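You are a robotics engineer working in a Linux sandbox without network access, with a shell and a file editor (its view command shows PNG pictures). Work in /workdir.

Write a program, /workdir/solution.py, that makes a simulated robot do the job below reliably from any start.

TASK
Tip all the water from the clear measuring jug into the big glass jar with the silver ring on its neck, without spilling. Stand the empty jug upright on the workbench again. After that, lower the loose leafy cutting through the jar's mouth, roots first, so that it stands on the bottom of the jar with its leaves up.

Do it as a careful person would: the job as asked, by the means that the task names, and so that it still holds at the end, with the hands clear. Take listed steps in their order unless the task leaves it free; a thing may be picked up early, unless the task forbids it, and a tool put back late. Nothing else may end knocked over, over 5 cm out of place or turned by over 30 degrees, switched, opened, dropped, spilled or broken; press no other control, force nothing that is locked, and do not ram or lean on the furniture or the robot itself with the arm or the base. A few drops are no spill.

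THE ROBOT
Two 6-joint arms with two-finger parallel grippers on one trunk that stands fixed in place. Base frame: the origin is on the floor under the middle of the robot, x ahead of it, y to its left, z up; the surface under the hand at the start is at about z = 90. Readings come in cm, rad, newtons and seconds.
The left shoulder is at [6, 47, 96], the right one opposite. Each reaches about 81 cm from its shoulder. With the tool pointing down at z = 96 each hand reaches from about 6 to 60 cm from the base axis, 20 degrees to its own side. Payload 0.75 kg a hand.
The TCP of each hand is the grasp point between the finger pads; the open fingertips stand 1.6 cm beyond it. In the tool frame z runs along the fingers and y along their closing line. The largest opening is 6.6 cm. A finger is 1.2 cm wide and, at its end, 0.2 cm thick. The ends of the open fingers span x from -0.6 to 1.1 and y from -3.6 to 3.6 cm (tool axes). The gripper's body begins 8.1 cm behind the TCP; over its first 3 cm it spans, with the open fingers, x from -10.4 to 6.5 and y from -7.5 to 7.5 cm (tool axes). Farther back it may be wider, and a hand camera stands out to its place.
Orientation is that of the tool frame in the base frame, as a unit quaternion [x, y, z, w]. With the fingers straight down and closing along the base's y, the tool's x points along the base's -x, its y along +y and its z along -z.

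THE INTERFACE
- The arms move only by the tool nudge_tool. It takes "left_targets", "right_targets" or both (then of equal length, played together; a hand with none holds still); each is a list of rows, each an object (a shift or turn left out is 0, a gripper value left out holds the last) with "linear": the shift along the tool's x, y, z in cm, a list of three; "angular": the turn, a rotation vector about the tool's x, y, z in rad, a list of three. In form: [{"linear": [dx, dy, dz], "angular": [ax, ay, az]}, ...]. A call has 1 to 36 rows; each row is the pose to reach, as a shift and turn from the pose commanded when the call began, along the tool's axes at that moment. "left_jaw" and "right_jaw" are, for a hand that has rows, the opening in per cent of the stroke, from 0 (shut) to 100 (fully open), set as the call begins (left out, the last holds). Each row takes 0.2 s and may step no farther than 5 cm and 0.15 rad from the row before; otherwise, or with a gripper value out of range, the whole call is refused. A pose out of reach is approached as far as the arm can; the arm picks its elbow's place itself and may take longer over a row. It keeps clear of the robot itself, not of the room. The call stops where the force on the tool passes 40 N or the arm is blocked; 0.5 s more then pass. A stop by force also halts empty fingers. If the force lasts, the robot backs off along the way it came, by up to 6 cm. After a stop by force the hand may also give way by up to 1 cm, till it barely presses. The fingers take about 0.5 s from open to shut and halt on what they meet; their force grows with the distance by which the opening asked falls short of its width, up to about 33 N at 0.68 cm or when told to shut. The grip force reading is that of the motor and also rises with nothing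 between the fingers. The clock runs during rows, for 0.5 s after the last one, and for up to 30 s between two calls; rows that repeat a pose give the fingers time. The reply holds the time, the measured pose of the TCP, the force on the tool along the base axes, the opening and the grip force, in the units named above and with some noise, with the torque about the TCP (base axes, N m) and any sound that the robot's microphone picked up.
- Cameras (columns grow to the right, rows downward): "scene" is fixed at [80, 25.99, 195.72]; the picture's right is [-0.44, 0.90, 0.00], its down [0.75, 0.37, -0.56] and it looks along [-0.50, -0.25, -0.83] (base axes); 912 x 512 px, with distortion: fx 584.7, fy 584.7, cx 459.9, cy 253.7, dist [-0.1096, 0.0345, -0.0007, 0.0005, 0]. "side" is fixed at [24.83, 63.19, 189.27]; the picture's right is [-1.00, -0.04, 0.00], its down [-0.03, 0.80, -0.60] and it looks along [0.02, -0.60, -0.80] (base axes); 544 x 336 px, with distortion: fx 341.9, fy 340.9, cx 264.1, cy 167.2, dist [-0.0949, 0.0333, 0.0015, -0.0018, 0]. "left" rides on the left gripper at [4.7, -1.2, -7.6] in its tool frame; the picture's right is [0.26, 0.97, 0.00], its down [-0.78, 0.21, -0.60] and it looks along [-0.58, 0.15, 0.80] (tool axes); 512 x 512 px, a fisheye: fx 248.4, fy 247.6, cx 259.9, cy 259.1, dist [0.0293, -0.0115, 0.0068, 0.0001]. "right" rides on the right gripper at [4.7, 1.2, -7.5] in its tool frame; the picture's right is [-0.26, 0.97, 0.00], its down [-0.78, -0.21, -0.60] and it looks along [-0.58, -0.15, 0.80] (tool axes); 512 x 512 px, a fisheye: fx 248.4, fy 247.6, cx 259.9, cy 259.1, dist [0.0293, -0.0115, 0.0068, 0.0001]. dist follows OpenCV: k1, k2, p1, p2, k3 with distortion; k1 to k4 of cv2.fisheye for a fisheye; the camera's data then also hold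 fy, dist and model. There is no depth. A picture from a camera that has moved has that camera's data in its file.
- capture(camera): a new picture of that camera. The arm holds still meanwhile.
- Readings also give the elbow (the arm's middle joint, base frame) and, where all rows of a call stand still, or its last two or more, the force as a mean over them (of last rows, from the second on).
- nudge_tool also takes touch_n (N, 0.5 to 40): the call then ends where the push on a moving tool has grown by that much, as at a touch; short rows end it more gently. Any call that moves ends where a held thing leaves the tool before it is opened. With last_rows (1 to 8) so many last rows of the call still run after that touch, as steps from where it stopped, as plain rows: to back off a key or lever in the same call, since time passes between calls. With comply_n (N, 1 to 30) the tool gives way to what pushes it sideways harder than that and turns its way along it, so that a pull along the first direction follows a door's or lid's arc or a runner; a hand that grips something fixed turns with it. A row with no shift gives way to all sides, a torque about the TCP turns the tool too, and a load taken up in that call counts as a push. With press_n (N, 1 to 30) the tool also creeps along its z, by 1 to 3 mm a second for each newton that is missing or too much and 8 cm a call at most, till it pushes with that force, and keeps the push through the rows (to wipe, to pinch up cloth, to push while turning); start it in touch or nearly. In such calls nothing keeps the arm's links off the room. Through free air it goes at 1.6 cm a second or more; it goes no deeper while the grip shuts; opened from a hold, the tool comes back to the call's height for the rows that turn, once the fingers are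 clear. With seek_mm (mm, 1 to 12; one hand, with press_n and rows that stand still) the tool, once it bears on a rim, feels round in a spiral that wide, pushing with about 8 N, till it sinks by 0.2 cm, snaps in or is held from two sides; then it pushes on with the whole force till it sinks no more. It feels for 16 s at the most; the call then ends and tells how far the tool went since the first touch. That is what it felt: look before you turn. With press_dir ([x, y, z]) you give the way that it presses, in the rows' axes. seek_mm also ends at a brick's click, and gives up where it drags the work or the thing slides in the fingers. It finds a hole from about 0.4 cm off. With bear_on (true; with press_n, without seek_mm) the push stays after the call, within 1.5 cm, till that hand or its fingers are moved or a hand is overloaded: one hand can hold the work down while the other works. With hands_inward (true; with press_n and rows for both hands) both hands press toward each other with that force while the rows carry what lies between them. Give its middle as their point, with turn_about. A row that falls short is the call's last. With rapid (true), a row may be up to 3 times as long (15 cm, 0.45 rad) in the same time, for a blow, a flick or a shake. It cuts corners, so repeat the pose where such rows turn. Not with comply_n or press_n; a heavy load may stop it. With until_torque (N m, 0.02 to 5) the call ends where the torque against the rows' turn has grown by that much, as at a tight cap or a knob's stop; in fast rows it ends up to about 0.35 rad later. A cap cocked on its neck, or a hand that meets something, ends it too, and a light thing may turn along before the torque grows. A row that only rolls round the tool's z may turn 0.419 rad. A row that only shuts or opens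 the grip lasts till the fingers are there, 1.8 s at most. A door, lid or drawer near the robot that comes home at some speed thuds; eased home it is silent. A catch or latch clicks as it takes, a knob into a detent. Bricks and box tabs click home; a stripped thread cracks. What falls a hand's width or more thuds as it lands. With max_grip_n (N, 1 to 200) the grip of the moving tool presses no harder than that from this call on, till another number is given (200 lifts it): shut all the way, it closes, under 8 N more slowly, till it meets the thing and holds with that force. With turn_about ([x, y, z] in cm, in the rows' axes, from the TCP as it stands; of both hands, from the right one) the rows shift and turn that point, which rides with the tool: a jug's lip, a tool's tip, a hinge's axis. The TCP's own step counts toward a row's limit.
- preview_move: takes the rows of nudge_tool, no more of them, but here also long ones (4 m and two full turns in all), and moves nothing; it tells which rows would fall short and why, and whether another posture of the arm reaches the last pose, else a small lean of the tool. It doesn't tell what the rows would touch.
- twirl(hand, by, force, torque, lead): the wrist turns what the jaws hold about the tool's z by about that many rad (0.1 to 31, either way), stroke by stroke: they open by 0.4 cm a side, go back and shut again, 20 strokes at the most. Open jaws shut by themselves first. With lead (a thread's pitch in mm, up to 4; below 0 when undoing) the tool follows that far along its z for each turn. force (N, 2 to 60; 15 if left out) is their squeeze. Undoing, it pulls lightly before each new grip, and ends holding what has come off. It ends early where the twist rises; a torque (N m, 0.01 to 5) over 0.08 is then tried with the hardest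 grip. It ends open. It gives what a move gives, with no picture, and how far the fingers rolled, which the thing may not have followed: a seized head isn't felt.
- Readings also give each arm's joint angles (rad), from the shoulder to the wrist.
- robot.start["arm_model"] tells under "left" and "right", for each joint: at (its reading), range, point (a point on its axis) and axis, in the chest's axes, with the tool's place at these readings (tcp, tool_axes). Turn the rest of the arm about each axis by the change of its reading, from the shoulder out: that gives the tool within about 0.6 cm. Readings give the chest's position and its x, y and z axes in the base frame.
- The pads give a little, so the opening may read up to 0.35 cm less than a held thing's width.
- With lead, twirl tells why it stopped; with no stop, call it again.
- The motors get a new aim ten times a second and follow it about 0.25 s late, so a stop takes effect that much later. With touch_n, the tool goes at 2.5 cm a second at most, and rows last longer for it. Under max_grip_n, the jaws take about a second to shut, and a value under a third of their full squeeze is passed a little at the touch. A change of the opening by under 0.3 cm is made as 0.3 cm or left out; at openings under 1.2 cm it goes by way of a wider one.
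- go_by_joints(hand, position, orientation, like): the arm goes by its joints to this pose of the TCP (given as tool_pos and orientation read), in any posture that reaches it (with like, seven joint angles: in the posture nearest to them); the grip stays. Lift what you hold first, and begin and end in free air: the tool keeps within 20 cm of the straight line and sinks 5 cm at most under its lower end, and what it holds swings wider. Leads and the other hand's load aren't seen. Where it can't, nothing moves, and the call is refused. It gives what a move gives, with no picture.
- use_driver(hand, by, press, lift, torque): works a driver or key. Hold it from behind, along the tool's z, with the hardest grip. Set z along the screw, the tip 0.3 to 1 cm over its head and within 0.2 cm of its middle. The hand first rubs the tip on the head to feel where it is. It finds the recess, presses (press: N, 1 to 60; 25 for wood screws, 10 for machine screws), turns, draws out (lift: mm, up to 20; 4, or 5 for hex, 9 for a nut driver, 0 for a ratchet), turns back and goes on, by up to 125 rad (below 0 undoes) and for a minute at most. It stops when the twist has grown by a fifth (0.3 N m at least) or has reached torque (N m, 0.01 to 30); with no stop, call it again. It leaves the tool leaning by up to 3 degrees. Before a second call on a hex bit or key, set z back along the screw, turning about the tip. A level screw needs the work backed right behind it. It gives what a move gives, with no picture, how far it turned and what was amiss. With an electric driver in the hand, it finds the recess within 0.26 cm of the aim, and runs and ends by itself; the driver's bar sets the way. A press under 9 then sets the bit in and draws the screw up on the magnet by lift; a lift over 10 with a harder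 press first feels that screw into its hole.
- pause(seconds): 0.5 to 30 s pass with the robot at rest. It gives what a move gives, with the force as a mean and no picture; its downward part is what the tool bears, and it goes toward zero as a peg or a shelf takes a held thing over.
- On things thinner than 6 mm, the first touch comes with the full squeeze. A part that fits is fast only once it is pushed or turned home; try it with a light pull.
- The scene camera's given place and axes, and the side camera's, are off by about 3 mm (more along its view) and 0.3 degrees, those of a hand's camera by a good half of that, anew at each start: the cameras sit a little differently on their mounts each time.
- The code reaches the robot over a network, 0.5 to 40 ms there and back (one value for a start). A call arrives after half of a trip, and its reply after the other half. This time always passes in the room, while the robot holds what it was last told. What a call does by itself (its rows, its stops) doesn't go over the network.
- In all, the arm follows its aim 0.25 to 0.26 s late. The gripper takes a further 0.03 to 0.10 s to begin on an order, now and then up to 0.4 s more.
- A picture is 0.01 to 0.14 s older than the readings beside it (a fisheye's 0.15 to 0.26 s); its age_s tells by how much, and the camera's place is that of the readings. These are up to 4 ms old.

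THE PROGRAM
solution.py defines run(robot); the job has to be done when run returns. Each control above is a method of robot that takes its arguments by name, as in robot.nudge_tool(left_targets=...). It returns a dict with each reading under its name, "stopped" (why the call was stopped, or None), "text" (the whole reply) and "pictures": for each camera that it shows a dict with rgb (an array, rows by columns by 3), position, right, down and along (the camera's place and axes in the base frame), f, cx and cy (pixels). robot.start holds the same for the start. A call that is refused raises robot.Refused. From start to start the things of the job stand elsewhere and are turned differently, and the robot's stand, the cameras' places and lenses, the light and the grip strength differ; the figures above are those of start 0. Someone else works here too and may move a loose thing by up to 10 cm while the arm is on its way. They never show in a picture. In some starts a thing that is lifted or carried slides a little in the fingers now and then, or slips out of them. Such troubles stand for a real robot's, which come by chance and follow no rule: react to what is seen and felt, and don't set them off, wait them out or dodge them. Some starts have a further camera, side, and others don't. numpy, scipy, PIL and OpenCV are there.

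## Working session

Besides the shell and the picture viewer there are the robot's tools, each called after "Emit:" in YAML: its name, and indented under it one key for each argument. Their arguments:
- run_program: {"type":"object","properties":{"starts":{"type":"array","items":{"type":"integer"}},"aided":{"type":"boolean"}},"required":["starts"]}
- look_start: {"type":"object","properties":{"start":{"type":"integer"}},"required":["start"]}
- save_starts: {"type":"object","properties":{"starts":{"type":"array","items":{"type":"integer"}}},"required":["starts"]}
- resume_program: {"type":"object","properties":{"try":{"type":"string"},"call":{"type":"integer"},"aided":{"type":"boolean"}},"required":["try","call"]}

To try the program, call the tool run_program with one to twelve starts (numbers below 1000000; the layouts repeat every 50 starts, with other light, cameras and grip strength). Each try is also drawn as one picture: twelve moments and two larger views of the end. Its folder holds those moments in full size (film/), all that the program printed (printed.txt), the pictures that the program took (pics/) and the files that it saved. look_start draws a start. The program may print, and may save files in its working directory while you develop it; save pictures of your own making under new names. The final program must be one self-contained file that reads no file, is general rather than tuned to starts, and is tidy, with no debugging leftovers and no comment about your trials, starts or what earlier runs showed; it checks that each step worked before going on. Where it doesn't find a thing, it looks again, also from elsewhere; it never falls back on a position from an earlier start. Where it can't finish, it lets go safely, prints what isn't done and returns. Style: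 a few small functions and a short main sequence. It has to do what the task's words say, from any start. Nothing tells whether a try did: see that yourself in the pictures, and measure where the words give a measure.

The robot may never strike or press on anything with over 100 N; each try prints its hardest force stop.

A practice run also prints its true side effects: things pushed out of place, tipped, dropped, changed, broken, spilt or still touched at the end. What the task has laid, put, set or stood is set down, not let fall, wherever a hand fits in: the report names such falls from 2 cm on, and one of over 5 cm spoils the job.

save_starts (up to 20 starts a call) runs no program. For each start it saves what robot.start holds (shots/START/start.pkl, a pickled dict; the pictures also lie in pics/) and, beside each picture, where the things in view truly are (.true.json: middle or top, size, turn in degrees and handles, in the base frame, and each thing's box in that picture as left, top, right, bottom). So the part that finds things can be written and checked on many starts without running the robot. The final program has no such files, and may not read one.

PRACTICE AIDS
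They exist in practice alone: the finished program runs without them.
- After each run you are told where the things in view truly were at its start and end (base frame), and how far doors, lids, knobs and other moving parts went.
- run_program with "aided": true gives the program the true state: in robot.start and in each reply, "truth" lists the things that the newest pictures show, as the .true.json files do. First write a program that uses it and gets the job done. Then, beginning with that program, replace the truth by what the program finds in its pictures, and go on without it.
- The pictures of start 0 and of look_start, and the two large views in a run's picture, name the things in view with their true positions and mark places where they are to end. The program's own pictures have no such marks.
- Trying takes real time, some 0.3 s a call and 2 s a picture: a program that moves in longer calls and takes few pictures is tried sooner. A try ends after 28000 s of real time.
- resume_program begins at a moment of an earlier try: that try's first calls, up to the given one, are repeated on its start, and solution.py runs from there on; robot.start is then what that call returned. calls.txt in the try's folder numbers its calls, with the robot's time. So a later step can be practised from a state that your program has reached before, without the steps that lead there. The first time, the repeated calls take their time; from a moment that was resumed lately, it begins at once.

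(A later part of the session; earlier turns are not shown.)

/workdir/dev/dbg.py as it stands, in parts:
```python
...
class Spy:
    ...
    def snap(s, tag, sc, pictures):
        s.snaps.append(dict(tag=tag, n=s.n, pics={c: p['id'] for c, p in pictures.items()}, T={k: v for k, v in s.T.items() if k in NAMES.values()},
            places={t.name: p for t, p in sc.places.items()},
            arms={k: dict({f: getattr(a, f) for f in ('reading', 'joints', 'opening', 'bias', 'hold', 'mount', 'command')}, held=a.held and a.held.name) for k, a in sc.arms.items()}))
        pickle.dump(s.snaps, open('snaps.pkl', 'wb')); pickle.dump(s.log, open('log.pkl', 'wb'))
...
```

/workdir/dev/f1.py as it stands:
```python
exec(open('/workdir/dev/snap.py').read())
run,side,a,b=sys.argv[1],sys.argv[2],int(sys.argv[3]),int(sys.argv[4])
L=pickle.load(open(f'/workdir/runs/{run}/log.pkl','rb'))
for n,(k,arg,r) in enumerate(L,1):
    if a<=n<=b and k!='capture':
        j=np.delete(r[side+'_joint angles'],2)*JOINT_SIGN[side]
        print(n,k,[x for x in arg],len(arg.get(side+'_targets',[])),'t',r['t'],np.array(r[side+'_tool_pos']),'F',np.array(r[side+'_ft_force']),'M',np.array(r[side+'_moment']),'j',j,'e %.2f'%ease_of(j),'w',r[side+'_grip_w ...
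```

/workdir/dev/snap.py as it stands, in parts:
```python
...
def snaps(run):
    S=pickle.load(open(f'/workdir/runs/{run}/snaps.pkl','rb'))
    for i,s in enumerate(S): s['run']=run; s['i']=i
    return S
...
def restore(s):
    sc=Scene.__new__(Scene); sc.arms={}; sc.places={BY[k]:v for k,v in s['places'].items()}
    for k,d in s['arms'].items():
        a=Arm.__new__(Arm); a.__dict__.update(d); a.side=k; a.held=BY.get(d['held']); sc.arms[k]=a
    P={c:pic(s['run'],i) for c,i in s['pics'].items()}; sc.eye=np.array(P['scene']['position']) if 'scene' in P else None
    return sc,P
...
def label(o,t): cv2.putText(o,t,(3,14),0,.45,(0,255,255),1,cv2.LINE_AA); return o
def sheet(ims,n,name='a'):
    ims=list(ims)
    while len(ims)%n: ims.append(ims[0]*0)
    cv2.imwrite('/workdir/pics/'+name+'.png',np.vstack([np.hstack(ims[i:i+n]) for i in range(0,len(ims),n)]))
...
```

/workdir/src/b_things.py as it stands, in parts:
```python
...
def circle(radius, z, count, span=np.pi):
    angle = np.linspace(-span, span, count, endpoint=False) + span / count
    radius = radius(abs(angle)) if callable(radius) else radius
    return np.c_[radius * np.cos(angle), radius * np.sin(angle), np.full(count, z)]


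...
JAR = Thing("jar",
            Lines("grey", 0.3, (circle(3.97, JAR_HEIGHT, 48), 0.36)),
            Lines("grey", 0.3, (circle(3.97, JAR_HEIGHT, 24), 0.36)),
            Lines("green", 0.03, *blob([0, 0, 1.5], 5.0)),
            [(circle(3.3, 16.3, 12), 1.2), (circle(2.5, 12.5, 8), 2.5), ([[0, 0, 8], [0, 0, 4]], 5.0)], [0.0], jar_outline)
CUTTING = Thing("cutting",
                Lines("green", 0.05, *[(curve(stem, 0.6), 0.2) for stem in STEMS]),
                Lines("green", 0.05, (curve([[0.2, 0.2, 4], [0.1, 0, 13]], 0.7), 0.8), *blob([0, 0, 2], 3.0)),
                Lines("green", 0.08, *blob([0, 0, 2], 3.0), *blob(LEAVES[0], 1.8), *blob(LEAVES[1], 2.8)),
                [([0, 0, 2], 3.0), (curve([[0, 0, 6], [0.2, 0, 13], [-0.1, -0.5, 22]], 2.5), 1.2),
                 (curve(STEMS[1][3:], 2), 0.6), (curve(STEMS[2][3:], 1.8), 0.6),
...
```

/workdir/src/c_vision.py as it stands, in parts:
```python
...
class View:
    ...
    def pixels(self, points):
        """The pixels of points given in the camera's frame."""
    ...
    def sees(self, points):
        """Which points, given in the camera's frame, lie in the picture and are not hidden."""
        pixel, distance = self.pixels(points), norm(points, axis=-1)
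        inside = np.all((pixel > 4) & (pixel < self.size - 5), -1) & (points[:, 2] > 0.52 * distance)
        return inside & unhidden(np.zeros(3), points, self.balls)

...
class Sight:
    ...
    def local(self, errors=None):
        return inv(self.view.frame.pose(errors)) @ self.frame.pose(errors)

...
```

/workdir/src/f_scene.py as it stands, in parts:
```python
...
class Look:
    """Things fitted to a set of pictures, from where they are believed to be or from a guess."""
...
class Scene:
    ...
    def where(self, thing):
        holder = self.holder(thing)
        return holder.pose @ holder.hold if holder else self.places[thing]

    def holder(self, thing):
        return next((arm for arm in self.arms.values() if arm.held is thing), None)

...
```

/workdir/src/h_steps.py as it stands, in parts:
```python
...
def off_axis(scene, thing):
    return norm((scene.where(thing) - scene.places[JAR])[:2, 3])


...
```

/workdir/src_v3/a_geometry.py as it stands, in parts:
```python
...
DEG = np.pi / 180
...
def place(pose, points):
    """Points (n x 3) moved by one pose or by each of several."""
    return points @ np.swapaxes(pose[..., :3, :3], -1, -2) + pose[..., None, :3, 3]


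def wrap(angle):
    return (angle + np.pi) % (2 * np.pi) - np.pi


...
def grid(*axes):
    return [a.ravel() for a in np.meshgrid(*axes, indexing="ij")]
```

```bash
cd /workdir; cat > dev/t3.py <<'E'
exec(open('/workdir/dev/snap.py').read())
for run in sorted(f.split('/')[-2] for a in sys.argv[1:] for f in _g.glob(f'/workdir/runs/{a}*/snaps.pkl')):
    H=[a for s in snaps(run) for a in s['arms'].values() if a['held']=='cutting']
    if H:
        f=lambda g:'%s az %.0f dip %.0f roll %.0f'%(g[:3,3].round(1),wrap(np.arctan2(g[1,2],g[0,2])-201*DEG)/DEG,-np.arcsin(g[2,2])/DEG,np.arcsin(g[2,1])/DEG)
        print(run,f(inv(H[0]['hold'])),'|',f(inv(H[-1]['hold'])))
E
python dev/t3.py 014 015; tail -14 runs/015_start3/log.txt | grep -v '!!' | cut -c1-290;  python dev/f1.py 015_start3 right 204 221 | sed -E "s/\['right_targets'\]//"| cut -c1-160
```

```text
014_start0 [-8.6 -2.7 20.3] az 168 dip 5 roll 0 | [-8.7 -2.6 20.1] az 169 dip 2 roll 1
014_start1 [-0.3 -0.3 21.2] az -60 dip 12 roll -1 | [-0.3 -0.6 20.9] az -62 dip 12 roll -7
014_start29 [-0.4 -0.8 21. ] az 0 dip 12 roll 0 | [-0.1 -0.6 21. ] az 9 dip 17 roll -1
014_start6 [-0.5 -0.7 21. ] az -15 dip 12 roll 0 | [-0.4 -0.9 20.6] az 7 dip 15 roll -3
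014_start9 [-8.6 -2.5 20.4] az 168 dip -10 roll -0 | [-8.9 -2.7 20.8] az 163 dip -9 roll 8
015_start11 [-0.4 -0.3 21.4] az -60 dip 12 roll -1 | [-0.3 -0.3 21.5] az -66 dip 16 roll -7
015_start12 [-0.1 -0.3 21.3] az -75 dip 2 roll -1 | [-0.2 -0.3 21. ] az -72 dip 5 roll -7
015_start13 [-8.6 -2.6 20.5] az 168 dip 6 roll 0 | [-8.8 -2.6 20.6] az 167 dip 6 roll 1
015_start14 [-8.7 -2.7 20.4] az 168 dip 20 roll 0 | [-9.  -2.7 20.5] az 168 dip 1 roll 1
015_start2 [-0.3 -0.9 20.8] az 15 dip 12 roll -0 | [-0.6 -1.2 21.2] az 14 dip 12 roll -1
015_start26 [-0.2 -0.1 21.1] az -90 dip 2 roll -0 | [-0.5 -0.  20.8] az -83 dip 7 roll -7
015_start3 [-0.1 -0.2 21.1] az -90 dip 11 roll -1 | [-0.5  0.5 21. ] az -94 dip 13 roll -6
015_start4 [-0.5 -0.5 21.2] az -45 dip 12 roll -1 | [-0.5 -0.6 21. ] az -40 dip 14 roll -6
015_start5 [-0.4 -0.7 21.1] az 15 dip 12 roll -0 | [-0.6 -0.8 21.1] az 9 dip 13 roll -6
015_start8 [-0.2 -0.9 21.1] az 60 dip 22 roll 1 | [ 0.1 -0.4 20.8] az 47 dip 21 roll 3
25 n188 t294 plant jar/s:0.94*1.0 jar/l:1.00*1.0 cut/s:0.96*1.0 cut/l:0.98*1.0 cut/r:1.00*0.4 ev 3.9 | tilt 1 true [-0.22  0.54 18.72] err [ 0.36 -0.4  -0.17] was [ 0.43 -0.4  -0.12] rot [ 0. -1. -0.] w 0.0 b [-0.1  0.2  0.2  0.3 -0.3  1.7]
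26 n196 t302 plant jar/s:1.00*1.0 jar/l:1.00*1.0 cut/s:0.99*1.0 cut/l:0.97*1.0 cut/r:1.00*0.4 ev 3.9 | tilt 1 true [-0.16  0.13 14.47] err [-0.01 -0.15 -0.32] was [-0.01  0.22 -0.25] rot [ 0.  0. -0.] w 0.0 b [-0.   0.3  0.2  0.1  0.2  1.1]
27 n201 t306 plant jar/s:1.00*1.0 jar/l:1.00*1.0 jar/r:0.00*0.2 cut/s:0.85*1.0 cut/l:0.87*0.9 cut/r:1.00*0.4 ev 3.5 | tilt 1 true [-0.07 -0.51  7.05] err [-0.03 -0.15 -0.1 ] was [-0.11  0.25  0.09] rot [-0. -0. -0.] w 0.0 b [0.2 0.3 0.2 0.4 0.8 0.6]
28 n206 t310 plant>set_down jar/s:1.00*1.0 jar/l:1.00*1.0 jar/r:0.90*0.6 cut/s:0.80*1.0 cut/l:0.75*0.9 cut/r:1.00*0.4 ev 3.4 | tilt 1 true [-0.2  -1.09  3.46] err [-0.02 -0.15 -0.09] was [0.08 0.93 0.86] rot [-0. -0.  0.] w 0.0 b [0.5 0.1 0.2 2.2 2.2 1.2]
  release cutting est z -0.97 true 0.20000000000000284 tilt 2 Fz [-0.2, -3.2, 1.7, 5.1, 3.6, 6.5, 5.6, 3.7, 3.2, 6.8]
29 n224 t331 plant jar/s:1.00*1.0 jar/l:1.00*1.0 jar/r:0.50*0.8 cut/s:0.79*1.0 cut/l:0.73*1.0 cut/r:0.66*0.7 ev 3.5 | err [-0.23  0.06 -0.25  0.52] jar [-0.05  0.39] b [-0.6  0.3  0.3 -1.7 -3.2  3.9] [0.8 0.2 0.2 0.9 2.6 0.6]
end 227 t 345.1 real 1052 [([30.7, 19.4, 97.2], -82.0, 0), ([40.7, -2.7, 98.7], -111.0, 0), ([36.4, 0.4, 104.4], -56.0, 1)]
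207 nudge_tool  6 t 313.7 [ 40.2   -1.73 113.58] F [-10.   -7.1  -0.2] M [-0.14 -0.06 -0.29] j [ 0.74  0.14  1.69  1.63  0.55 -1.88] e 1.18 w 0.0 26.0
208 nudge_tool  3 t 314.9 [ 40.45  -1.6  113.77] F [-11.5  -8.7  -3.2] M [ 0.02 -0.01 -0.37] j [ 0.74  0.15  1.67  1.62  0.55 -1.87] e 1.18 w 0.0 25.5
209 nudge_tool  3 t 316.1 [ 40.53  -1.58 113.66] F [-6.6 -5.5  1.7] M [-0.11 -0.05 -0.18] j [ 0.73  0.15  1.67  1.64  0.56 -1.89] e 1.24 w 0.0 25.6
210 nudge_tool  3 t 317.2 [ 40.59  -1.53 113.38] F [ 2.2 -0.2  5.1] M [ 0.05 -0.04  0.27] j [ 0.74  0.15  1.68  1.66  0.55 -1.91] e 1.21 w 0.0 25.8
211 nudge_tool  3 t 318.4 [ 40.41  -1.55 113.08] F [ 1.8 -0.3  3.6] M [0.2  0.08 0.24] j [ 0.74  0.15  1.69  1.67  0.56 -1.92] e 1.23 w 0.0 25.9
212 nudge_tool  3 t 319.5 [ 40.42  -1.56 112.84] F [ 1.3 -0.4  6.5] M [-0.01 -0.05  0.15] j [ 0.74  0.16  1.69  1.68  0.56 -1.93] e 1.23 w 0.0 25.9
213 nudge_tool  3 t 320.7 [ 40.51  -1.62 112.44] F [ 1.4 -0.2  5.6] M [0.02 0.   0.31] j [ 0.74  0.16  1.7   1.69  0.55 -1.94] e 1.19 w 0.0 25.5
214 nudge_tool  3 t 321.8 [ 40.51  -1.59 112.07] F [-1.4 -0.6  3.7] M [-0.03 -0.03 -0.3 ] j [ 0.74  0.16  1.71  1.72  0.56 -1.98] e 1.22 w 0.0 25.7
215 nudge_tool  3 t 323.0 [ 40.43  -1.68 111.67] F [-0.2 -0.8  3.2] M [-0.02  0.   -0.14] j [ 0.74  0.16  1.72  1.73  0.56 -2.  ] e 1.22 w 0.0 25.6
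216 nudge_tool  3 t 324.1 [ 40.44  -1.66 111.28] F [0.3 0.9 6.8] M [-0.22 -0.09 -0.24] j [ 0.74  0.17  1.73  1.75  0.56 -2.01] e 1.24 w 0.0 25.3
217 nudge_tool ['right_targets', 'right_jaw'] 5 t 325.9 [ 40.43  -1.65 111.2 ] F [-2.5 -2.1  4.1] M [-0.17 -0.13 -0.24] j [ 0.74  0.17  1.73  1.75  0.56 -2.01] 
218 nudge_tool  3 t 327.0 [ 40.23  -2.53 110.75] F [11.1 11.6  3.2] M [-0.14  0.01 -0.31] j [ 0.73  0.15  1.77  1.76  0.57 -2.01] e 1.27 w 3.07 0.0
219 nudge_tool  4 t 328.4 [ 39.26  -4.75 111.06] F [12.9 12.1  0.8] M [-0.17 -0.09 -0.26] j [ 0.69  0.08  1.84  1.71  0.6  -2.  ] e 1.41 w 3.11 0.0
220 nudge_tool  5 t 329.9 [ 38.35  -8.23 113.  ] F [11.8 10.6  0.7] M [-0.14 -0.06 -0.13] j [ 0.64 -0.03  1.92  1.68  0.65 -1.98] e 1.61 w 3.11 0.2
221 pause ['seconds'] 0 t 331.0 [ 38.34  -8.26 113.  ] F [11.7  9.1 -0.2] M [-0.1  -0.02 -0.15] j [ 0.63 -0.03  1.92  1.68  0.65 -1.98] e 1.61 w 3.11 0.0
```

```bash
cd /workdir; cat > dev/t4.py <<'E'
exec(open('/workdir/dev/snap.py').read())
g=np.arange(-4.5,4.51,.1); zs=np.arange(-.5,5.1,.25); pts=np.transpose(grid(g,g,zs)); V=[]; az=[]
for run in sorted(f.split('/')[-2] for a in ('014','015') for f in _g.glob(f'/workdir/runs/{a}*/snaps.pkl')):
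    S=snaps(run)
    for s in S:
        if s['tag'] not in('plant>fetch>grip','plant>fetch','plant'): continue
        if s['tag']!='plant' and s['i']%2: continue
        sc,P=restore(s)
        if 91<sc.where(CUTTING)[2,3]<107 and off_axis(sc,CUTTING)<5 or (not sc.holder(CUTTING) and off_axis(sc,CUTTING)<5): continue
        L=Look(sc,P,[JAR,CUTTING])
        for c in P:
            x=L.sights[CUTTING,c]; loc=x.local()
            if x.support<.8 or not x.view.sees(place(loc,circle(3,1,8))).all() or norm(loc[:3,3])/x.view.focal[0]>.15: continue
            rgb=P[c]['rgb'].astype(np.float32); y=(np.minimum(rgb[...,1],2*rgb[...,1]-rgb[...,0]+5)-rgb[...,2])/(cv2.blur(rgb.mean(2),(5,5))+25)
            px=x.view.pixels(place(loc,pts)).astype(np.float32).reshape(len(g),-1,2)
            V.append(np.clip(cv2.remap(y,px,None,cv2.INTER_LINEAR).ravel(),0,.25)); e=inv(loc)[:3,3]; az.append(np.arctan2(e[1],e[0])/DEG)
V=np.array(V); print(len(V),np.histogram(az,8,(-180,180))[0]); b=np.digitize(az,np.linspace(-180,180,9)); w=1/np.bincount(b)[b]
M=(V*w[:,None]).sum(0)/w.sum(); M=M.reshape(len(g),len(g),-1); np.save('dev/roots.npy',M)
ims=[]
for lo,hi in (0,4),(4,7),(7,11),(11,23):
    o=M[:,:,lo:hi].max(2).T[::-1]; o=cv2.cvtColor(cv2.resize(np.clip((o-M.min())/(M.max()*.85-M.min())*255,0,255).astype(np.uint8),(364,364),interpolation=cv2.INTER_CUBIC),cv2.COLOR_GRAY2BGR)
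    for r in 1,2,3,3.6: cv2.circle(o,(182,182),int(r*40),(0,0,255),1)
    ims.append(label(o,f'z {zs[lo]}..{zs[hi-1]}'))
sheet(ims,4)
E
python dev/t4.py
```

```text
27 [3 6 4 4 2 1 5 2]
```

View /workdir/pics/a.png

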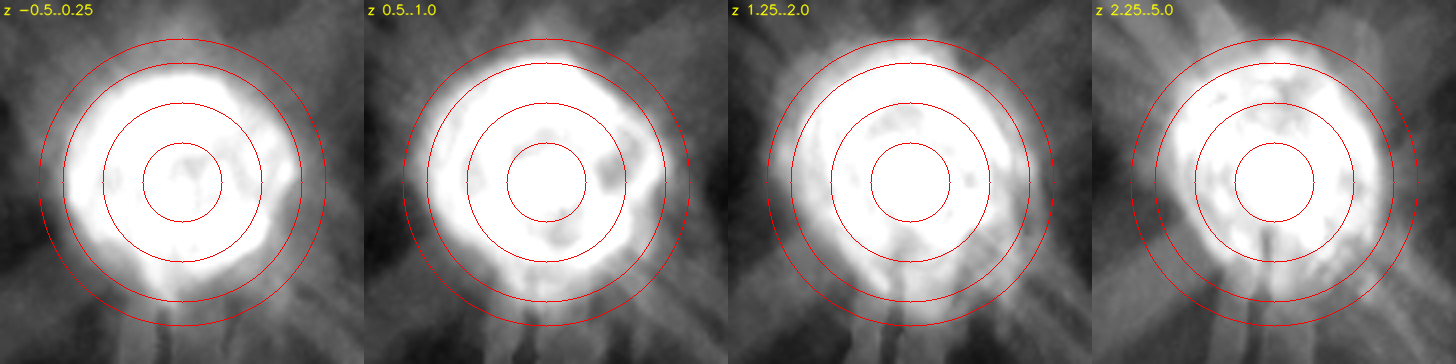

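```bash
cd /workdir && ls && wc -l src/* && cat mk.sh && cat src/a_geometry.py src/b_things.py
```

```text
__pycache__
crop.py
dev
mk.sh
pics
runs
shots
solution.py
src
src_v1
src_v2
src_v3
start0
tab.py
   89 src/a_geometry.py
  112 src/b_things.py
  209 src/c_vision.py
   82 src/d_kinematics.py
   85 src/e_arm.py
  109 src/f_scene.py
  187 src/g_plan.py
  253 src/h_steps.py
 1126 total
#!/bin/bash
# mk.sh [0|1|final]
cd /workdir
if [ "$1" = final ]; then cat src/*.py > solution.py; else (cat src/*.py; echo "CHEAT=$1"; cat dev/h.py) > solution.py; fi
python -m py_compile solution.py && wc -l solution.py
"""Pour the jug into the jar, stand the jug down again, then stand the cutting in the jar.

Things are found by fitting line models to the pictures. Grasps and paths are chosen with a
model of the arm. Units are cm and rad; a pose is a 4 x 4 matrix in the base frame.
"""
from collections import namedtuple
from contextlib import suppress
from itertools import product

import cv2
import numpy as np
from numpy.linalg import inv, norm
from scipy import ndimage
from scipy.interpolate import CubicSpline
from scipy.optimize import least_squares
from scipy.spatial.transform import Rotation

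DEG = np.pi / 180
BENCH = 90.0


class Trouble(Exception):
    """A step could not be done."""


# ---------------------------------------------------------------- poses

def shift(x=0.0, y=0.0, z=0.0):
    offset = np.stack(np.broadcast_arrays(x, y, z), -1)
    pose = np.tile(np.eye(4), offset.shape[:-1] + (1, 1))
    pose[..., :3, 3] = offset
    return pose


def turn(axis, angle):
    i, j = {"x": (1, 2), "y": (2, 0), "z": (0, 1)}[axis]
    pose = np.tile(np.eye(4), np.shape(angle) + (1, 1))
    pose[..., i, i] = pose[..., j, j] = np.cos(angle)
    pose[..., j, i] = np.sin(angle)
    pose[..., i, j] = -np.sin(angle)
    return pose


def from_vector(vector):
    """The pose for a shift and a rotation vector."""
    vector = np.asarray(vector, float)
    pose = shift(*vector[..., :3].T)
    pose[..., :3, :3] = Rotation.from_rotvec(vector[..., 3:]).as_matrix()
    return pose


def to_vector(pose):
    return np.concatenate([pose[..., :3, 3], Rotation.from_matrix(pose[..., :3, :3]).as_rotvec()], -1)


def place(pose, points):
    """Points (n x 3) moved by one pose or by each of several."""
    return points @ np.swapaxes(pose[..., :3, :3], -1, -2) + pose[..., None, :3, 3]


def wrap(angle):
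    return (angle + np.pi) % (2 * np.pi) - np.pi


def heading(pose):
    return np.arctan2(pose[1, 0], pose[0, 0])


def lean(pose):
    return np.arccos(np.clip(pose[2, 2], -1, 1))


def standing(x, y, yaw=0.0):
    return shift(x, y, BENCH) @ turn("z", yaw)


def upright(pose):
    return standing(*pose[:2, 3], heading(pose))


def line(start, end, count):
    """Poses evenly spaced from start to end."""
    return start @ from_vector(np.linspace(0, 1, count)[:, None] * to_vector(inv(start) @ end))


def grid(*axes):
    return [a.ravel() for a in np.meshgrid(*axes, indexing="ij")]


# ---------------------------------------------------------------- the things

def curve(knots, spacing):
    knots = np.array(knots, float)
    run = np.r_[0, np.cumsum(norm(np.diff(knots, axis=0), axis=1))]
    return CubicSpline(run, knots, bc_type="natural")(np.linspace(0, run[-1], int(run[-1] / spacing) + 1))


def circle(radius, z, count, span=np.pi):
    angle = np.linspace(-span, span, count, endpoint=False) + span / count
    radius = radius(abs(angle)) if callable(radius) else radius
    return np.c_[radius * np.cos(angle), radius * np.sin(angle), np.full(count, z)]


def blob(centre, radius):
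    """A round patch, as three short wide lines that cross."""
    return [(centre + np.outer([-0.15, 0.15], radius * axis), radius) for axis in np.eye(3)]


class Lines:
    """Lines, given as (points, half width), that stand out in one channel by about `contrast`. Edges have no width."""

    def __init__(self, channel, contrast, *lines):
        self.channel, self.contrast = channel, contrast
        self.points = np.vstack([points for points, _ in lines])
        steps = np.vstack([np.gradient(points, axis=0) for points, _ in lines])
        self.ahead = self.points + 0.2 * steps / norm(steps, axis=1)[:, None]
        self.radius = np.concatenate([np.full(len(points), radius) for points, radius in lines])


class Thing:
    """`lines` give its pose, `core` its place at any yaw, `patches` confirm it, `balls` are its bulk.

    `outline` gives finer lines for an eye at a known place in the thing's frame.
    Fingers that hold the thing stand at least `thickness` apart.
    """

    def __init__(self, name, lines, core, patches, balls, yaws, outline=None, thickness=-1):
        self.name, self.lines, self.core, self.patches, self.yaws = name, lines, core, patches, yaws
        self.outline, self.thickness = outline or (lambda eye: lines), thickness
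        self.balls = np.vstack([np.c_[np.atleast_2d(p), np.full(len(np.atleast_2d(p)), r)] for p, r in balls])


def wall_radius(z):
    return 4.85 + 0.075 * z


def rod_edges(points, radii, eye):
    across = np.cross(np.gradient(points, axis=0), points - eye)
    across *= norm(across * radii, axis=1, keepdims=True) / np.sum(across ** 2, 1, keepdims=True)
    return (points + across, 0), (points - across, 0)


def jug_outline(eye):
    """The rim, the two sides, the near half of the foot and the handle."""
    facing = np.arctan2(eye[1], eye[0])
    spread = np.arccos(np.clip(wall_radius(eye[2]) / np.hypot(*eye[:2]), -0.9, 0.9))
    heights = np.linspace(1, 11.5, 22)
    side = np.c_[wall_radius(heights), 0 * heights, heights]
    sides = [(place(pose, side), 0) for pose in turn("z", facing + np.array([-spread, spread]))]
    foot = place(turn("z", facing + np.pi * (eye[2] < 0)), circle(4.7, 0.1, 30, spread if eye[2] > 0 else np.pi - spread))
    return Lines("grey", 0.06, *rod_edges(circle(rim_radius, JUG_HEIGHT, 48), 0.22, eye), *sides, (foot, 0),
                 *rod_edges(HANDLE, [0.52, 1.05, 0.52], eye))


def jar_outline(eye):
    """The flat top of the ring, which looks narrower where it is seen at a slant."""
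    ring = circle(3.97, JAR_HEIGHT, 48)
    across = np.cross(np.gradient(ring, axis=0), ring - eye)
    return Lines("grey", 0.2, (ring, 0.36 * norm(across[:, :2], axis=1) / norm(across, axis=1)))


def rim_radius(angle):
    """The jug's rim, by the angle from its handle; the spout lies opposite."""
    return np.interp(angle / DEG, [120, 135, 147, 155, 162, 168, 174, 180],
                     [5.86, 5.9, 6.01, 6.25, 6.57, 6.9, 7.05, 7.08])


JUG_HEIGHT, JAR_HEIGHT, JAR_FLOOR = 14.45, 17.4, 0.4
LIP = np.array([-7.05, 0.0, JUG_HEIGHT])
HANDLE = curve([[6.3, 0, 13.7], [7.3, 0, 13.7], [8.4, 0, 13.4], [9.25, 0, 12.6], [9.62, 0, 11.3], [9.55, 0, 9],
                [9.42, 0, 6], [9.3, 0, 3.5]], 0.45)
HANDLE_TOP = curve([[6.6, 0, 13.6], [7.6, 0, 13.55], [8.7, 0, 13.2]], 0.3)
STEMS = [
    [[0.19, 0.52, 2.5], [0.64, 0.39, 7], [0.8, 0.02, 12], [0.37, -0.25, 17], [-0.08, -0.56, 21], [-0.31, -0.73, 23.5]],
    [[0.87, 0.12, 2.5], [0.87, 0.14, 7.3], [0.31, 0.38, 11.9], [-0.68, -0.54, 16.35], [-2.07, -1.42, 19.15],
     [-4.13, -3.1, 23.1]],
    [[-0.59, 0, 2.5], [-0.52, 0.03, 7], [-0.8, -0.39, 12], [-1.76, -1.13, 16], [-3.08, -1.64, 18.2],
     [-4.5, -2, 19.26], [-8, -2.5, 20.2], [-12.2, -3.14, 21.2]]]
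LEAVES = np.array([[0.1, -0.7, 25.3], [-5.8, -5.3, 25.3]])
ALL_YAWS = np.arange(0, 360, 6) * DEG

JUG = Thing("jug",
            Lines("grey", 0.06, (circle(rim_radius, JUG_HEIGHT, 90), 0.1), (HANDLE_TOP, 1.0)),
            Lines("grey", 0.06, (circle(5.9, JUG_HEIGHT, 36), 0.1)),
            Lines("grey", 0.1, (HANDLE_TOP, 1.0), *blob([0, 0, 1.5], 5.0)),
            [(circle(3.8, 12.6, 10), 2.3), (circle(3.2, 7.5, 8), 2.4), (circle(2.8, 2.0, 8), 2.2),
             ([-6, 0, 13.6], 1.2), (curve([[8, 0, 13], [9.5, 0, 11], [9.4, 0, 4]], 2.2), 1.3)], ALL_YAWS, jug_outline, 0.4)
JAR = Thing("jar",
            Lines("grey", 0.3, (circle(3.97, JAR_HEIGHT, 48), 0.36)),
            Lines("grey", 0.3, (circle(3.97, JAR_HEIGHT, 24), 0.36)),
            Lines("green", 0.03, *blob([0, 0, 1.5], 5.0)),
            [(circle(3.3, 16.3, 12), 1.2), (circle(2.5, 12.5, 8), 2.5), ([[0, 0, 8], [0, 0, 4]], 5.0)], [0.0], jar_outline)
CUTTING = Thing("cutting",
                Lines("green", 0.05, *[(curve(stem, 0.6), 0.2) for stem in STEMS]),
                Lines("green", 0.05, (curve([[0.2, 0.2, 4], [0.1, 0, 13]], 0.7), 0.8), *blob([0, 0, 2], 3.0)),
                Lines("green", 0.08, *blob([0, 0, 2], 3.0), *blob(LEAVES[0], 1.8), *blob(LEAVES[1], 2.8)),
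                [([0, 0, 2], 3.0), (curve([[0, 0, 6], [0.2, 0, 13], [-0.1, -0.5, 22]], 2.5), 1.2),
                 (curve(STEMS[1][3:], 2), 0.6), (curve(STEMS[2][3:], 1.8), 0.6),
                 (LEAVES[0], 2.0), (LEAVES[1], 2.9)], ALL_YAWS)
```

```bash
cd /workdir && cat src/c_vision.py src/d_kinematics.py
```

```text
# ---------------------------------------------------------------- seeing

class Frame:
    """A pose that a fit may correct: parent, pivot, a correction within `doubt`, then offset."""

    def __init__(self, pivot, doubt, parent=None, offset=np.eye(4)):
        self.pivot, self.doubt, self.parent, self.offset = pivot, np.array(doubt), parent, offset
        self.error = np.zeros(6)

    def chain(self):
        return [self] + (self.parent.chain() if self.parent else [])

    def pose(self, errors=None):
        error = errors[self] if errors else self.error
        own = self.pivot @ from_vector(error * self.doubt) @ self.offset
        return self.parent.pose(errors) @ own if self.parent else own


def camera_pose(picture):
    axes = Rotation.from_matrix(np.array([picture[k] for k in ("right", "down", "along")], float).T)
    return from_vector(np.r_[picture["position"], axes.as_rotvec()])


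def unhidden(eye, points, balls):
    """Which points no ball hides from the eye."""
    balls = balls[norm(balls[:, :3] - eye, axis=1) > balls[:, 3] + 0.5]
    distance = norm(points - eye, axis=1)[:, None]
    along = (points - eye) / distance @ (balls[:, :3] - eye).T
    hit = np.sum((balls[:, :3] - eye) ** 2, 1) - along ** 2 < (0.9 * balls[:, 3]) ** 2
    return ~np.any(hit & (along > 0) & (along < distance), 1)


class View:
    """A picture and its camera's frame; `balls` are the robot's parts, which hide what lies behind them."""

    def __init__(self, picture, frame, balls):
        self.frame, self.size = frame, np.array(picture["rgb"].shape[1::-1])
        self.focal = np.array([picture["f"], picture.get("fy", picture["f"])])
        self.centre = np.array([picture["cx"], picture["cy"]])
        self.dist = np.r_[picture.get("dist", []), np.zeros(5)]
        self.fisheye = picture.get("model") == "fisheye"
        self.balls = place_balls(inv(frame.pose()), balls)
        rgb = cv2.GaussianBlur(picture["rgb"].astype(np.float32), (0, 0), 0.8 if self.fisheye else 0.65)
        grey = rgb.mean(2)
        green = (rgb[..., 1] - (rgb[..., 0] + rgb[..., 2]) / 2) / (cv2.blur(grey, (7, 7)) + 25)
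        grey = np.log(grey + 15)
        self.maps = {"grey": grey, "green": green, "slope": 2 * np.dstack(np.gradient(grey)[::-1])}

    def pixels(self, points):
        """The pixels of points given in the camera's frame."""
        k, x, y, z = self.dist, points[..., 0], points[..., 1], points[..., 2]
        if self.fisheye:
            off = np.hypot(x, y) + 1e-9
            angle = np.arctan2(off, z)
            scale = angle * np.polyval([k[3], k[2], k[1], k[0], 1], angle ** 2) / off
            u, v = x * scale, y * scale
        else:
            x, y = x / z, y / z
            r2 = x * x + y * y
            scale = np.polyval([k[4], k[1], k[0], 1], r2)
            u = x * scale + 2 * k[2] * x * y + k[3] * (r2 + 2 * x * x)
            v = y * scale + 2 * k[3] * x * y + k[2] * (r2 + 2 * y * y)
        return np.stack([u, v], -1) * self.focal + self.centre

    def sees(self, points):
        """Which points, given in the camera's frame, lie in the picture and are not hidden."""
        pixel, distance = self.pixels(points), norm(points, axis=-1)
        inside = np.all((pixel > 4) & (pixel < self.size - 5), -1) & (points[:, 2] > 0.52 * distance)
        return inside & unhidden(np.zeros(3), points, self.balls)

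    def trace(self, lines, local):
        """Pixels, normals and half widths of lines at poses given in the camera's frame."""
        points = place(local, lines.points)
        pixel = self.pixels(points)
        step = self.pixels(place(local, lines.ahead)) - pixel
        normal = step[..., ::-1] * [1, -1] / (norm(step, axis=-1, keepdims=True) + 1e-9)
        return pixel, normal, lines.radius * self.focal[0] / norm(points, axis=-1)

    def ridge(self, lines, pixel, normal, width, flanks=(1, -1)):
        """How a band of that half width stands out from both its sides, or an edge of none; 1 is a plain line."""
        def at(offset, channel=lines.channel):
            where = (pixel + normal * offset[..., None]).astype(np.float32)
            return cv2.remap(self.maps[channel], where, None, cv2.INTER_LINEAR, borderMode=cv2.BORDER_REPLICATE)
        if not width.any():
            slope = at(width, "slope").view(np.complex64)[..., 0] * (normal @ [1, -1j])
            return (abs(slope.real) - abs(slope.imag)) / lines.contrast
        middle, flank = (at(0.6 * width) + at(-0.6 * width) + at(0 * width)) / 3, 1.15 * width + 1.7
        return (middle - np.maximum(at(flanks[0] * flank), at(flanks[1] * flank))) / lines.contrast

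    def support(self, lines, poses):
        """For each pose, the share of the lines that the picture bears out."""
        parts = np.array_split(inv(self.frame.pose()) @ poses, len(poses) // 3000 + 1)
        return np.concatenate([np.clip(self.ridge(lines, *self.trace(lines, p)), -0.4, 1).mean(1) for p in parts])


def free_flanks(pixel, normal, width):
    """How many flank widths off, to either side of each band, no other band lies."""
    steps = np.outer([1, -1], [1, 1.6, 2.2, 2.8, 3.4])
    apart = (pixel + (steps[..., None] * (1.15 * width + 1.7))[..., None] * normal)[..., None, :] - pixel
    across = np.sum(apart * normal, -1)
    covered = np.any((abs(across) < width + 1.2) & (np.sum(apart ** 2, -1) - across ** 2 < (1.7 * width) ** 2), -1)
    return np.take_along_axis(steps, covered.argmin(1), 1)


def likeness(thing, view, poses):
    return 0.7 * view.support(thing.lines, poses) + 0.3 * view.support(thing.patches, poses)


def candidates(thing, view):
    """The likeliest poses in one picture of a thing that stands on the bench."""
    xs, ys = np.arange(16, 70, 0.3), np.arange(-60, 60, 0.3)
    spots = standing(*grid(xs, ys))
    shown = view.sees(place(inv(view.frame.pose()), spots[:, :3, 3] + thing.core.points.mean(0)))
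    score = np.full(len(spots), -1.0)
    score[shown] = view.support(thing.core, spots[shown])
    score = score.reshape(len(xs), len(ys))
    peaks = np.argwhere(score == ndimage.maximum_filter(score, 9))
    near, best = np.arange(-0.9, 1, 0.225), []
    for i, j in peaks[np.argsort(-score[tuple(peaks.T)])[:6]]:
        poses = standing(*grid(xs[i] + near, ys[j] + near, thing.yaws))
        like = likeness(thing, view, poses)
        best.append((like.max(), poses[like.argmax()]))
    return [pose for _, pose in sorted(best, key=lambda pair: -pair[0])[:2]]


class Sight:
    """One thing in one view, with the marks where the picture has its lines."""

    def __init__(self, view, thing, frame):
        self.view, self.frame = view, frame
        self.lines = thing.outline(inv(self.local())[:3, 3])
        self.marks, self.support, self.shown = None, 0.0, 0.0

    def local(self, errors=None):
        return inv(self.view.frame.pose(errors)) @ self.frame.pose(errors)

    def slopes(self, frames):
        """The lines' pixels, and how they move with each error of the frames."""
        steps = 1e-3 * np.eye(6 * len(frames) + 1)[:, 1:]
        errors = {frame: frame.error + steps[:, 6 * i:6 * i + 6] for i, frame in enumerate(frames)}
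        pixel = self.view.pixels(place(self.local(errors), self.lines.points))
        return pixel[0], np.moveaxis(pixel[1:] - pixel[0], 0, -1) / 1e-3

    def match(self, frames, spread):
        """Look round the lines for the best match that errors of covariance `spread` allow."""
        points, ahead = place(self.local(), self.lines.points), place(self.local(), self.lines.ahead)
        shown = self.view.sees(points) & (norm(np.cross(ahead, points), axis=1) > 0.07 * norm(points, axis=1))
        self.marks, self.support, self.shown = None, 0.0, shown.mean()
        if shown.sum() < 12:
            return
        pixel, normal, width = (part[shown] for part in self.view.trace(self.lines, self.local()))
        sways = self.slopes(frames)[1][shown] @ np.linalg.cholesky(spread)
        sways = sways @ np.linalg.svd(np.vstack(sways), False)[2][:6].T
        reach = int(np.clip(3 * norm(sways, axis=2).max(), 10, 56))
        offsets = np.transpose(grid(*[np.arange(-reach, reach + 1)] * 2))
        flanks = free_flanks(pixel, normal, width)
        ridges = np.clip(self.view.ridge(self.lines, pixel + offsets[:, None], normal, width, flanks), 0, 1)
        best, chance = best_sway(ridges.reshape(2 * reach + 1, 2 * reach + 1, -1).astype(np.float32), sways)
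        near = pixel + sways @ best + np.linspace(-1, 1, 7)[:, None, None] * normal * (1.2 + width[:, None] / 4)
        profile = self.view.ridge(self.lines, near, normal, width, flanks)
        weight = np.clip(profile.max(0), 0, 1)
        self.support = (weight.mean() - chance) / (1.001 - chance)
        if self.support > 0.42:
            self.marks = shown, near[profile.argmax(0), np.arange(len(pixel))], normal, weight / (1 + width / 4)

    def equations(self, frames):
        """Weighted rows and right-hand sides that pull the lines onto their marks."""
        shown, marks, normal, weight = self.marks
        pixel, slopes = self.slopes(frames)
        miss = np.sum((marks - pixel[shown]) * normal, -1)
        weight = weight / np.sqrt(1 + np.minimum(miss * weight, 4 * np.median(abs(miss)) + 3) ** 2)
        return np.einsum("nik,ni,n->nk", slopes[shown], normal, weight), miss * weight


def best_sway(ridges, sways):
    """The mix of sways that lays the lines on the highest ridges round them, and the score of mere chance."""
    rng, middle, each = np.random.default_rng(0), len(ridges) // 2, np.arange(len(sways))
    size = norm(sways, axis=(0, 1)) / np.sqrt(len(sways))
    tried = 1.3 * rng.standard_normal((int(min(60 * np.prod(1 + size / 1.5), 16000)), len(size)))
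    for slack in 3, 2, 1, 0:
        wide = cv2.dilate(ridges, np.ones((2 * slack + 1, 2 * slack + 1)))
        column, row = np.clip(np.rint(tried @ sways.transpose(1, 2, 0)).astype(int) + middle, 0, 2 * middle)
        top = tried[np.argsort(0.003 * np.sum(tried ** 2, 1) - wide[column, row, each].mean(1))[:60]]
        jitter = np.linspace(0, 1, 40)[:, None, None] * np.minimum(0.7 * slack / size, 0.7)
        tried = np.vstack(top + jitter * rng.standard_normal((40,) + top.shape))
    return top[0], cv2.dilate(ridges, np.ones((2, 2))).mean()


def fit(sights):
    """Correct the frames of cameras and things together, till the things' lines lie on the pictures."""
    frames = list(dict.fromkeys(f for s in sights for f in s.view.frame.chain() + s.frame.chain()))

    def system(chosen):
        parts = [sight.equations(frames) for sight in chosen if sight.marks]
        rows = np.vstack([np.eye(6 * len(frames))] + [rows for rows, _ in parts])
        sides = np.concatenate([-frame.error for frame in frames] + [sides for _, sides in parts])
        return rows.T @ rows, rows.T @ sides

    for sight in sights:
        sight.match(frames, np.eye(6 * len(frames)))
        sight.marks = None
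    sights = sorted((s for s in sights if s.support > 0.3), key=lambda s: (1 - s.support) / s.shown)
    for scale, sight in product((1, 0.3), sights):
        sight.match(frames, scale ** 2 * inv(system([s for s in sights if s is not sight])[0]))
        for _ in range(3):
            for frame, step in zip(frames, np.linalg.solve(*system(sights)).reshape(-1, 6)):
                frame.error = frame.error + step


# ---------------------------------------------------------------- the arm's model

SHOULDER = {"left": np.array([6.0, 47.0, 96.0]), "right": np.array([6.0, -47.0, 96.0])}
JOINT_SIGN = {"left": np.array([-1, 1, 1, -1, 1, -1]), "right": np.ones(6)}
LOWEST = np.array([-3.05, -1.81, 0.035, -2.95, 0.17, -2.95])
HIGHEST = np.array([3.05, 1.22, 3.1, 2.95, 2.2, 2.95])
UPPER_ARM, FOREARM, HAND = np.array([5.96, 0.0, 30.0]), 30.0, 19.97
LEVEL = turn("y", np.pi / 2)
STROKE = 6.6


def links(side, joints):
    """The poses of elbow, wrist and tool."""
    q = np.moveaxis(joints, -1, 0)
    elbow = shift(*SHOULDER[side]) @ turn("z", q[0]) @ turn("y", q[1]) @ shift(*UPPER_ARM) @ turn("y", q[2] - np.pi / 2)
    wrist = elbow @ shift(FOREARM) @ turn("x", q[3]) @ turn("y", q[4])
    return elbow, wrist, wrist @ turn("x", q[5]) @ shift(HAND) @ LEVEL


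def solve(side, path):
    """Joints along tool paths (..., n, 4, 4); the wrist always stays bent the same way."""
    wrist = path[..., :3, 3] - HAND * path[..., :3, 2] - SHOULDER[side]
    upper, offset = norm(UPPER_ARM), np.arctan2(UPPER_ARM[0], UPPER_ARM[2])
    out, distance = norm(wrist[..., :2], axis=-1), norm(wrist, axis=-1)
    fold = np.arccos(np.clip((distance ** 2 - upper ** 2 - FOREARM ** 2) / (2 * upper * FOREARM), -1, 1))
    swing = np.arctan2(wrist[..., 1], wrist[..., 0])
    tip = np.arctan2(out, wrist[..., 2]) - np.arctan2(FOREARM * np.sin(fold), upper + FOREARM * np.cos(fold)) - offset
    rest = turn("y", np.pi / 2 - tip - fold - offset) @ turn("z", -swing) @ path @ inv(LEVEL)
    twist = np.unwrap(np.arctan2(rest[..., 1, 0], -rest[..., 2, 0]))
    roll = np.unwrap(np.arctan2(rest[..., 0, 1], rest[..., 0, 2]))
    return np.stack([swing, tip, fold + offset, twist, np.arccos(np.clip(rest[..., 0, 0], -1, 1)), roll], -1)


def ease_of(joints):
    """How well the arm can work at these joints: 1 with ease, 0 just about, less not at all.

    An arm that is nearly straight is avoided, as its friction then reads as a great force.
    """
    tip, fold = np.exp(1j * joints[..., 1]), np.exp(1j * joints[..., 2])
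    wrist = tip * (complex(UPPER_ARM[2], UPPER_ARM[0]) + FOREARM * fold)
    stops = np.minimum(joints - LOWEST, HIGHEST - joints).min(-1)
    bent = (joints[..., 2] - 0.5) / 0.7
    return np.min([(stops - 0.08) / 0.25, bent * abs(bent), (wrist.imag - 6) / 6], 0)


def gripper_balls(opening):
    y = opening / 2
    fingers = [(x, s * (y + out), z, r) for s in (-1, 1) for x, out, z, r in
               [(0.4, 0.2, 1.0, 0.7), (0.4, 0.7, -0.3, 1.1), (0.3, 1.2, -2, 1.7), (1.4, 1.4, -4.3, 1.7), (-1.3, 1.4, -4.3, 1.6),
                (1.5, 2.6, -5.8, 1.6), (-1.5, 2.6, -5.8, 1.6)]]
    rail = [(0, y, -8.3, 2.5) for y in (-6, -3, 0, 3, 6)]
    cameras = [(5, 0, -7.8, 2.0), (-5, 0, -12, 2.0), (-8.5, 0, -11.5, 3.2)]
    return np.array(fingers + rail + cameras + [(-1, 0, -12, 3.0), (0, 0, -16, 3.5), (0, 0, -20, 3.6)])


def place_balls(pose, balls):
    centres = place(pose, balls[:, :3])
    return np.concatenate([centres, np.broadcast_to(balls[:, 3:], centres.shape[:-1] + (1,))], -1)


def arm_balls(side, joints, tool_balls):
    """The balls of forearm and tool."""
    elbow, _, tool = links(side, joints)
    forearm = np.array([(x, 0, 0, 3.6) for x in range(0, 30, 5)])
    return np.concatenate([place_balls(elbow, forearm), place_balls(tool, tool_balls)], -2)


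def shoulder_balls(side, joints):
    """The balls of the arm's foot and upper arm."""
    turret = shift(*SHOULDER[side]) @ turn("z", joints[..., 0])
    foot = place_balls(turret, np.array([(0, 0, -2, 7.5), (0, 0, -9, 10.0)]))
    upper = place_balls(turret @ turn("y", joints[..., 1]), np.array([(0, 0, z, 3.8) for z in range(8, 31, 5)]))
    return np.concatenate([foot, upper], -2)


def gap(balls, others):
    """The least distance between balls (..., n, 4) and others (..., m, 4)."""
    squares = (np.sum(balls[..., :, None, :3] ** 2, -1) + np.sum(others[..., None, :, :3] ** 2, -1)
               - 2 * balls[..., :3] @ np.swapaxes(others[..., :3], -1, -2))
    return np.min(np.sqrt(np.maximum(squares, 0)) - balls[..., :, None, 3] - others[..., None, :, 3], axis=(-1, -2))
```

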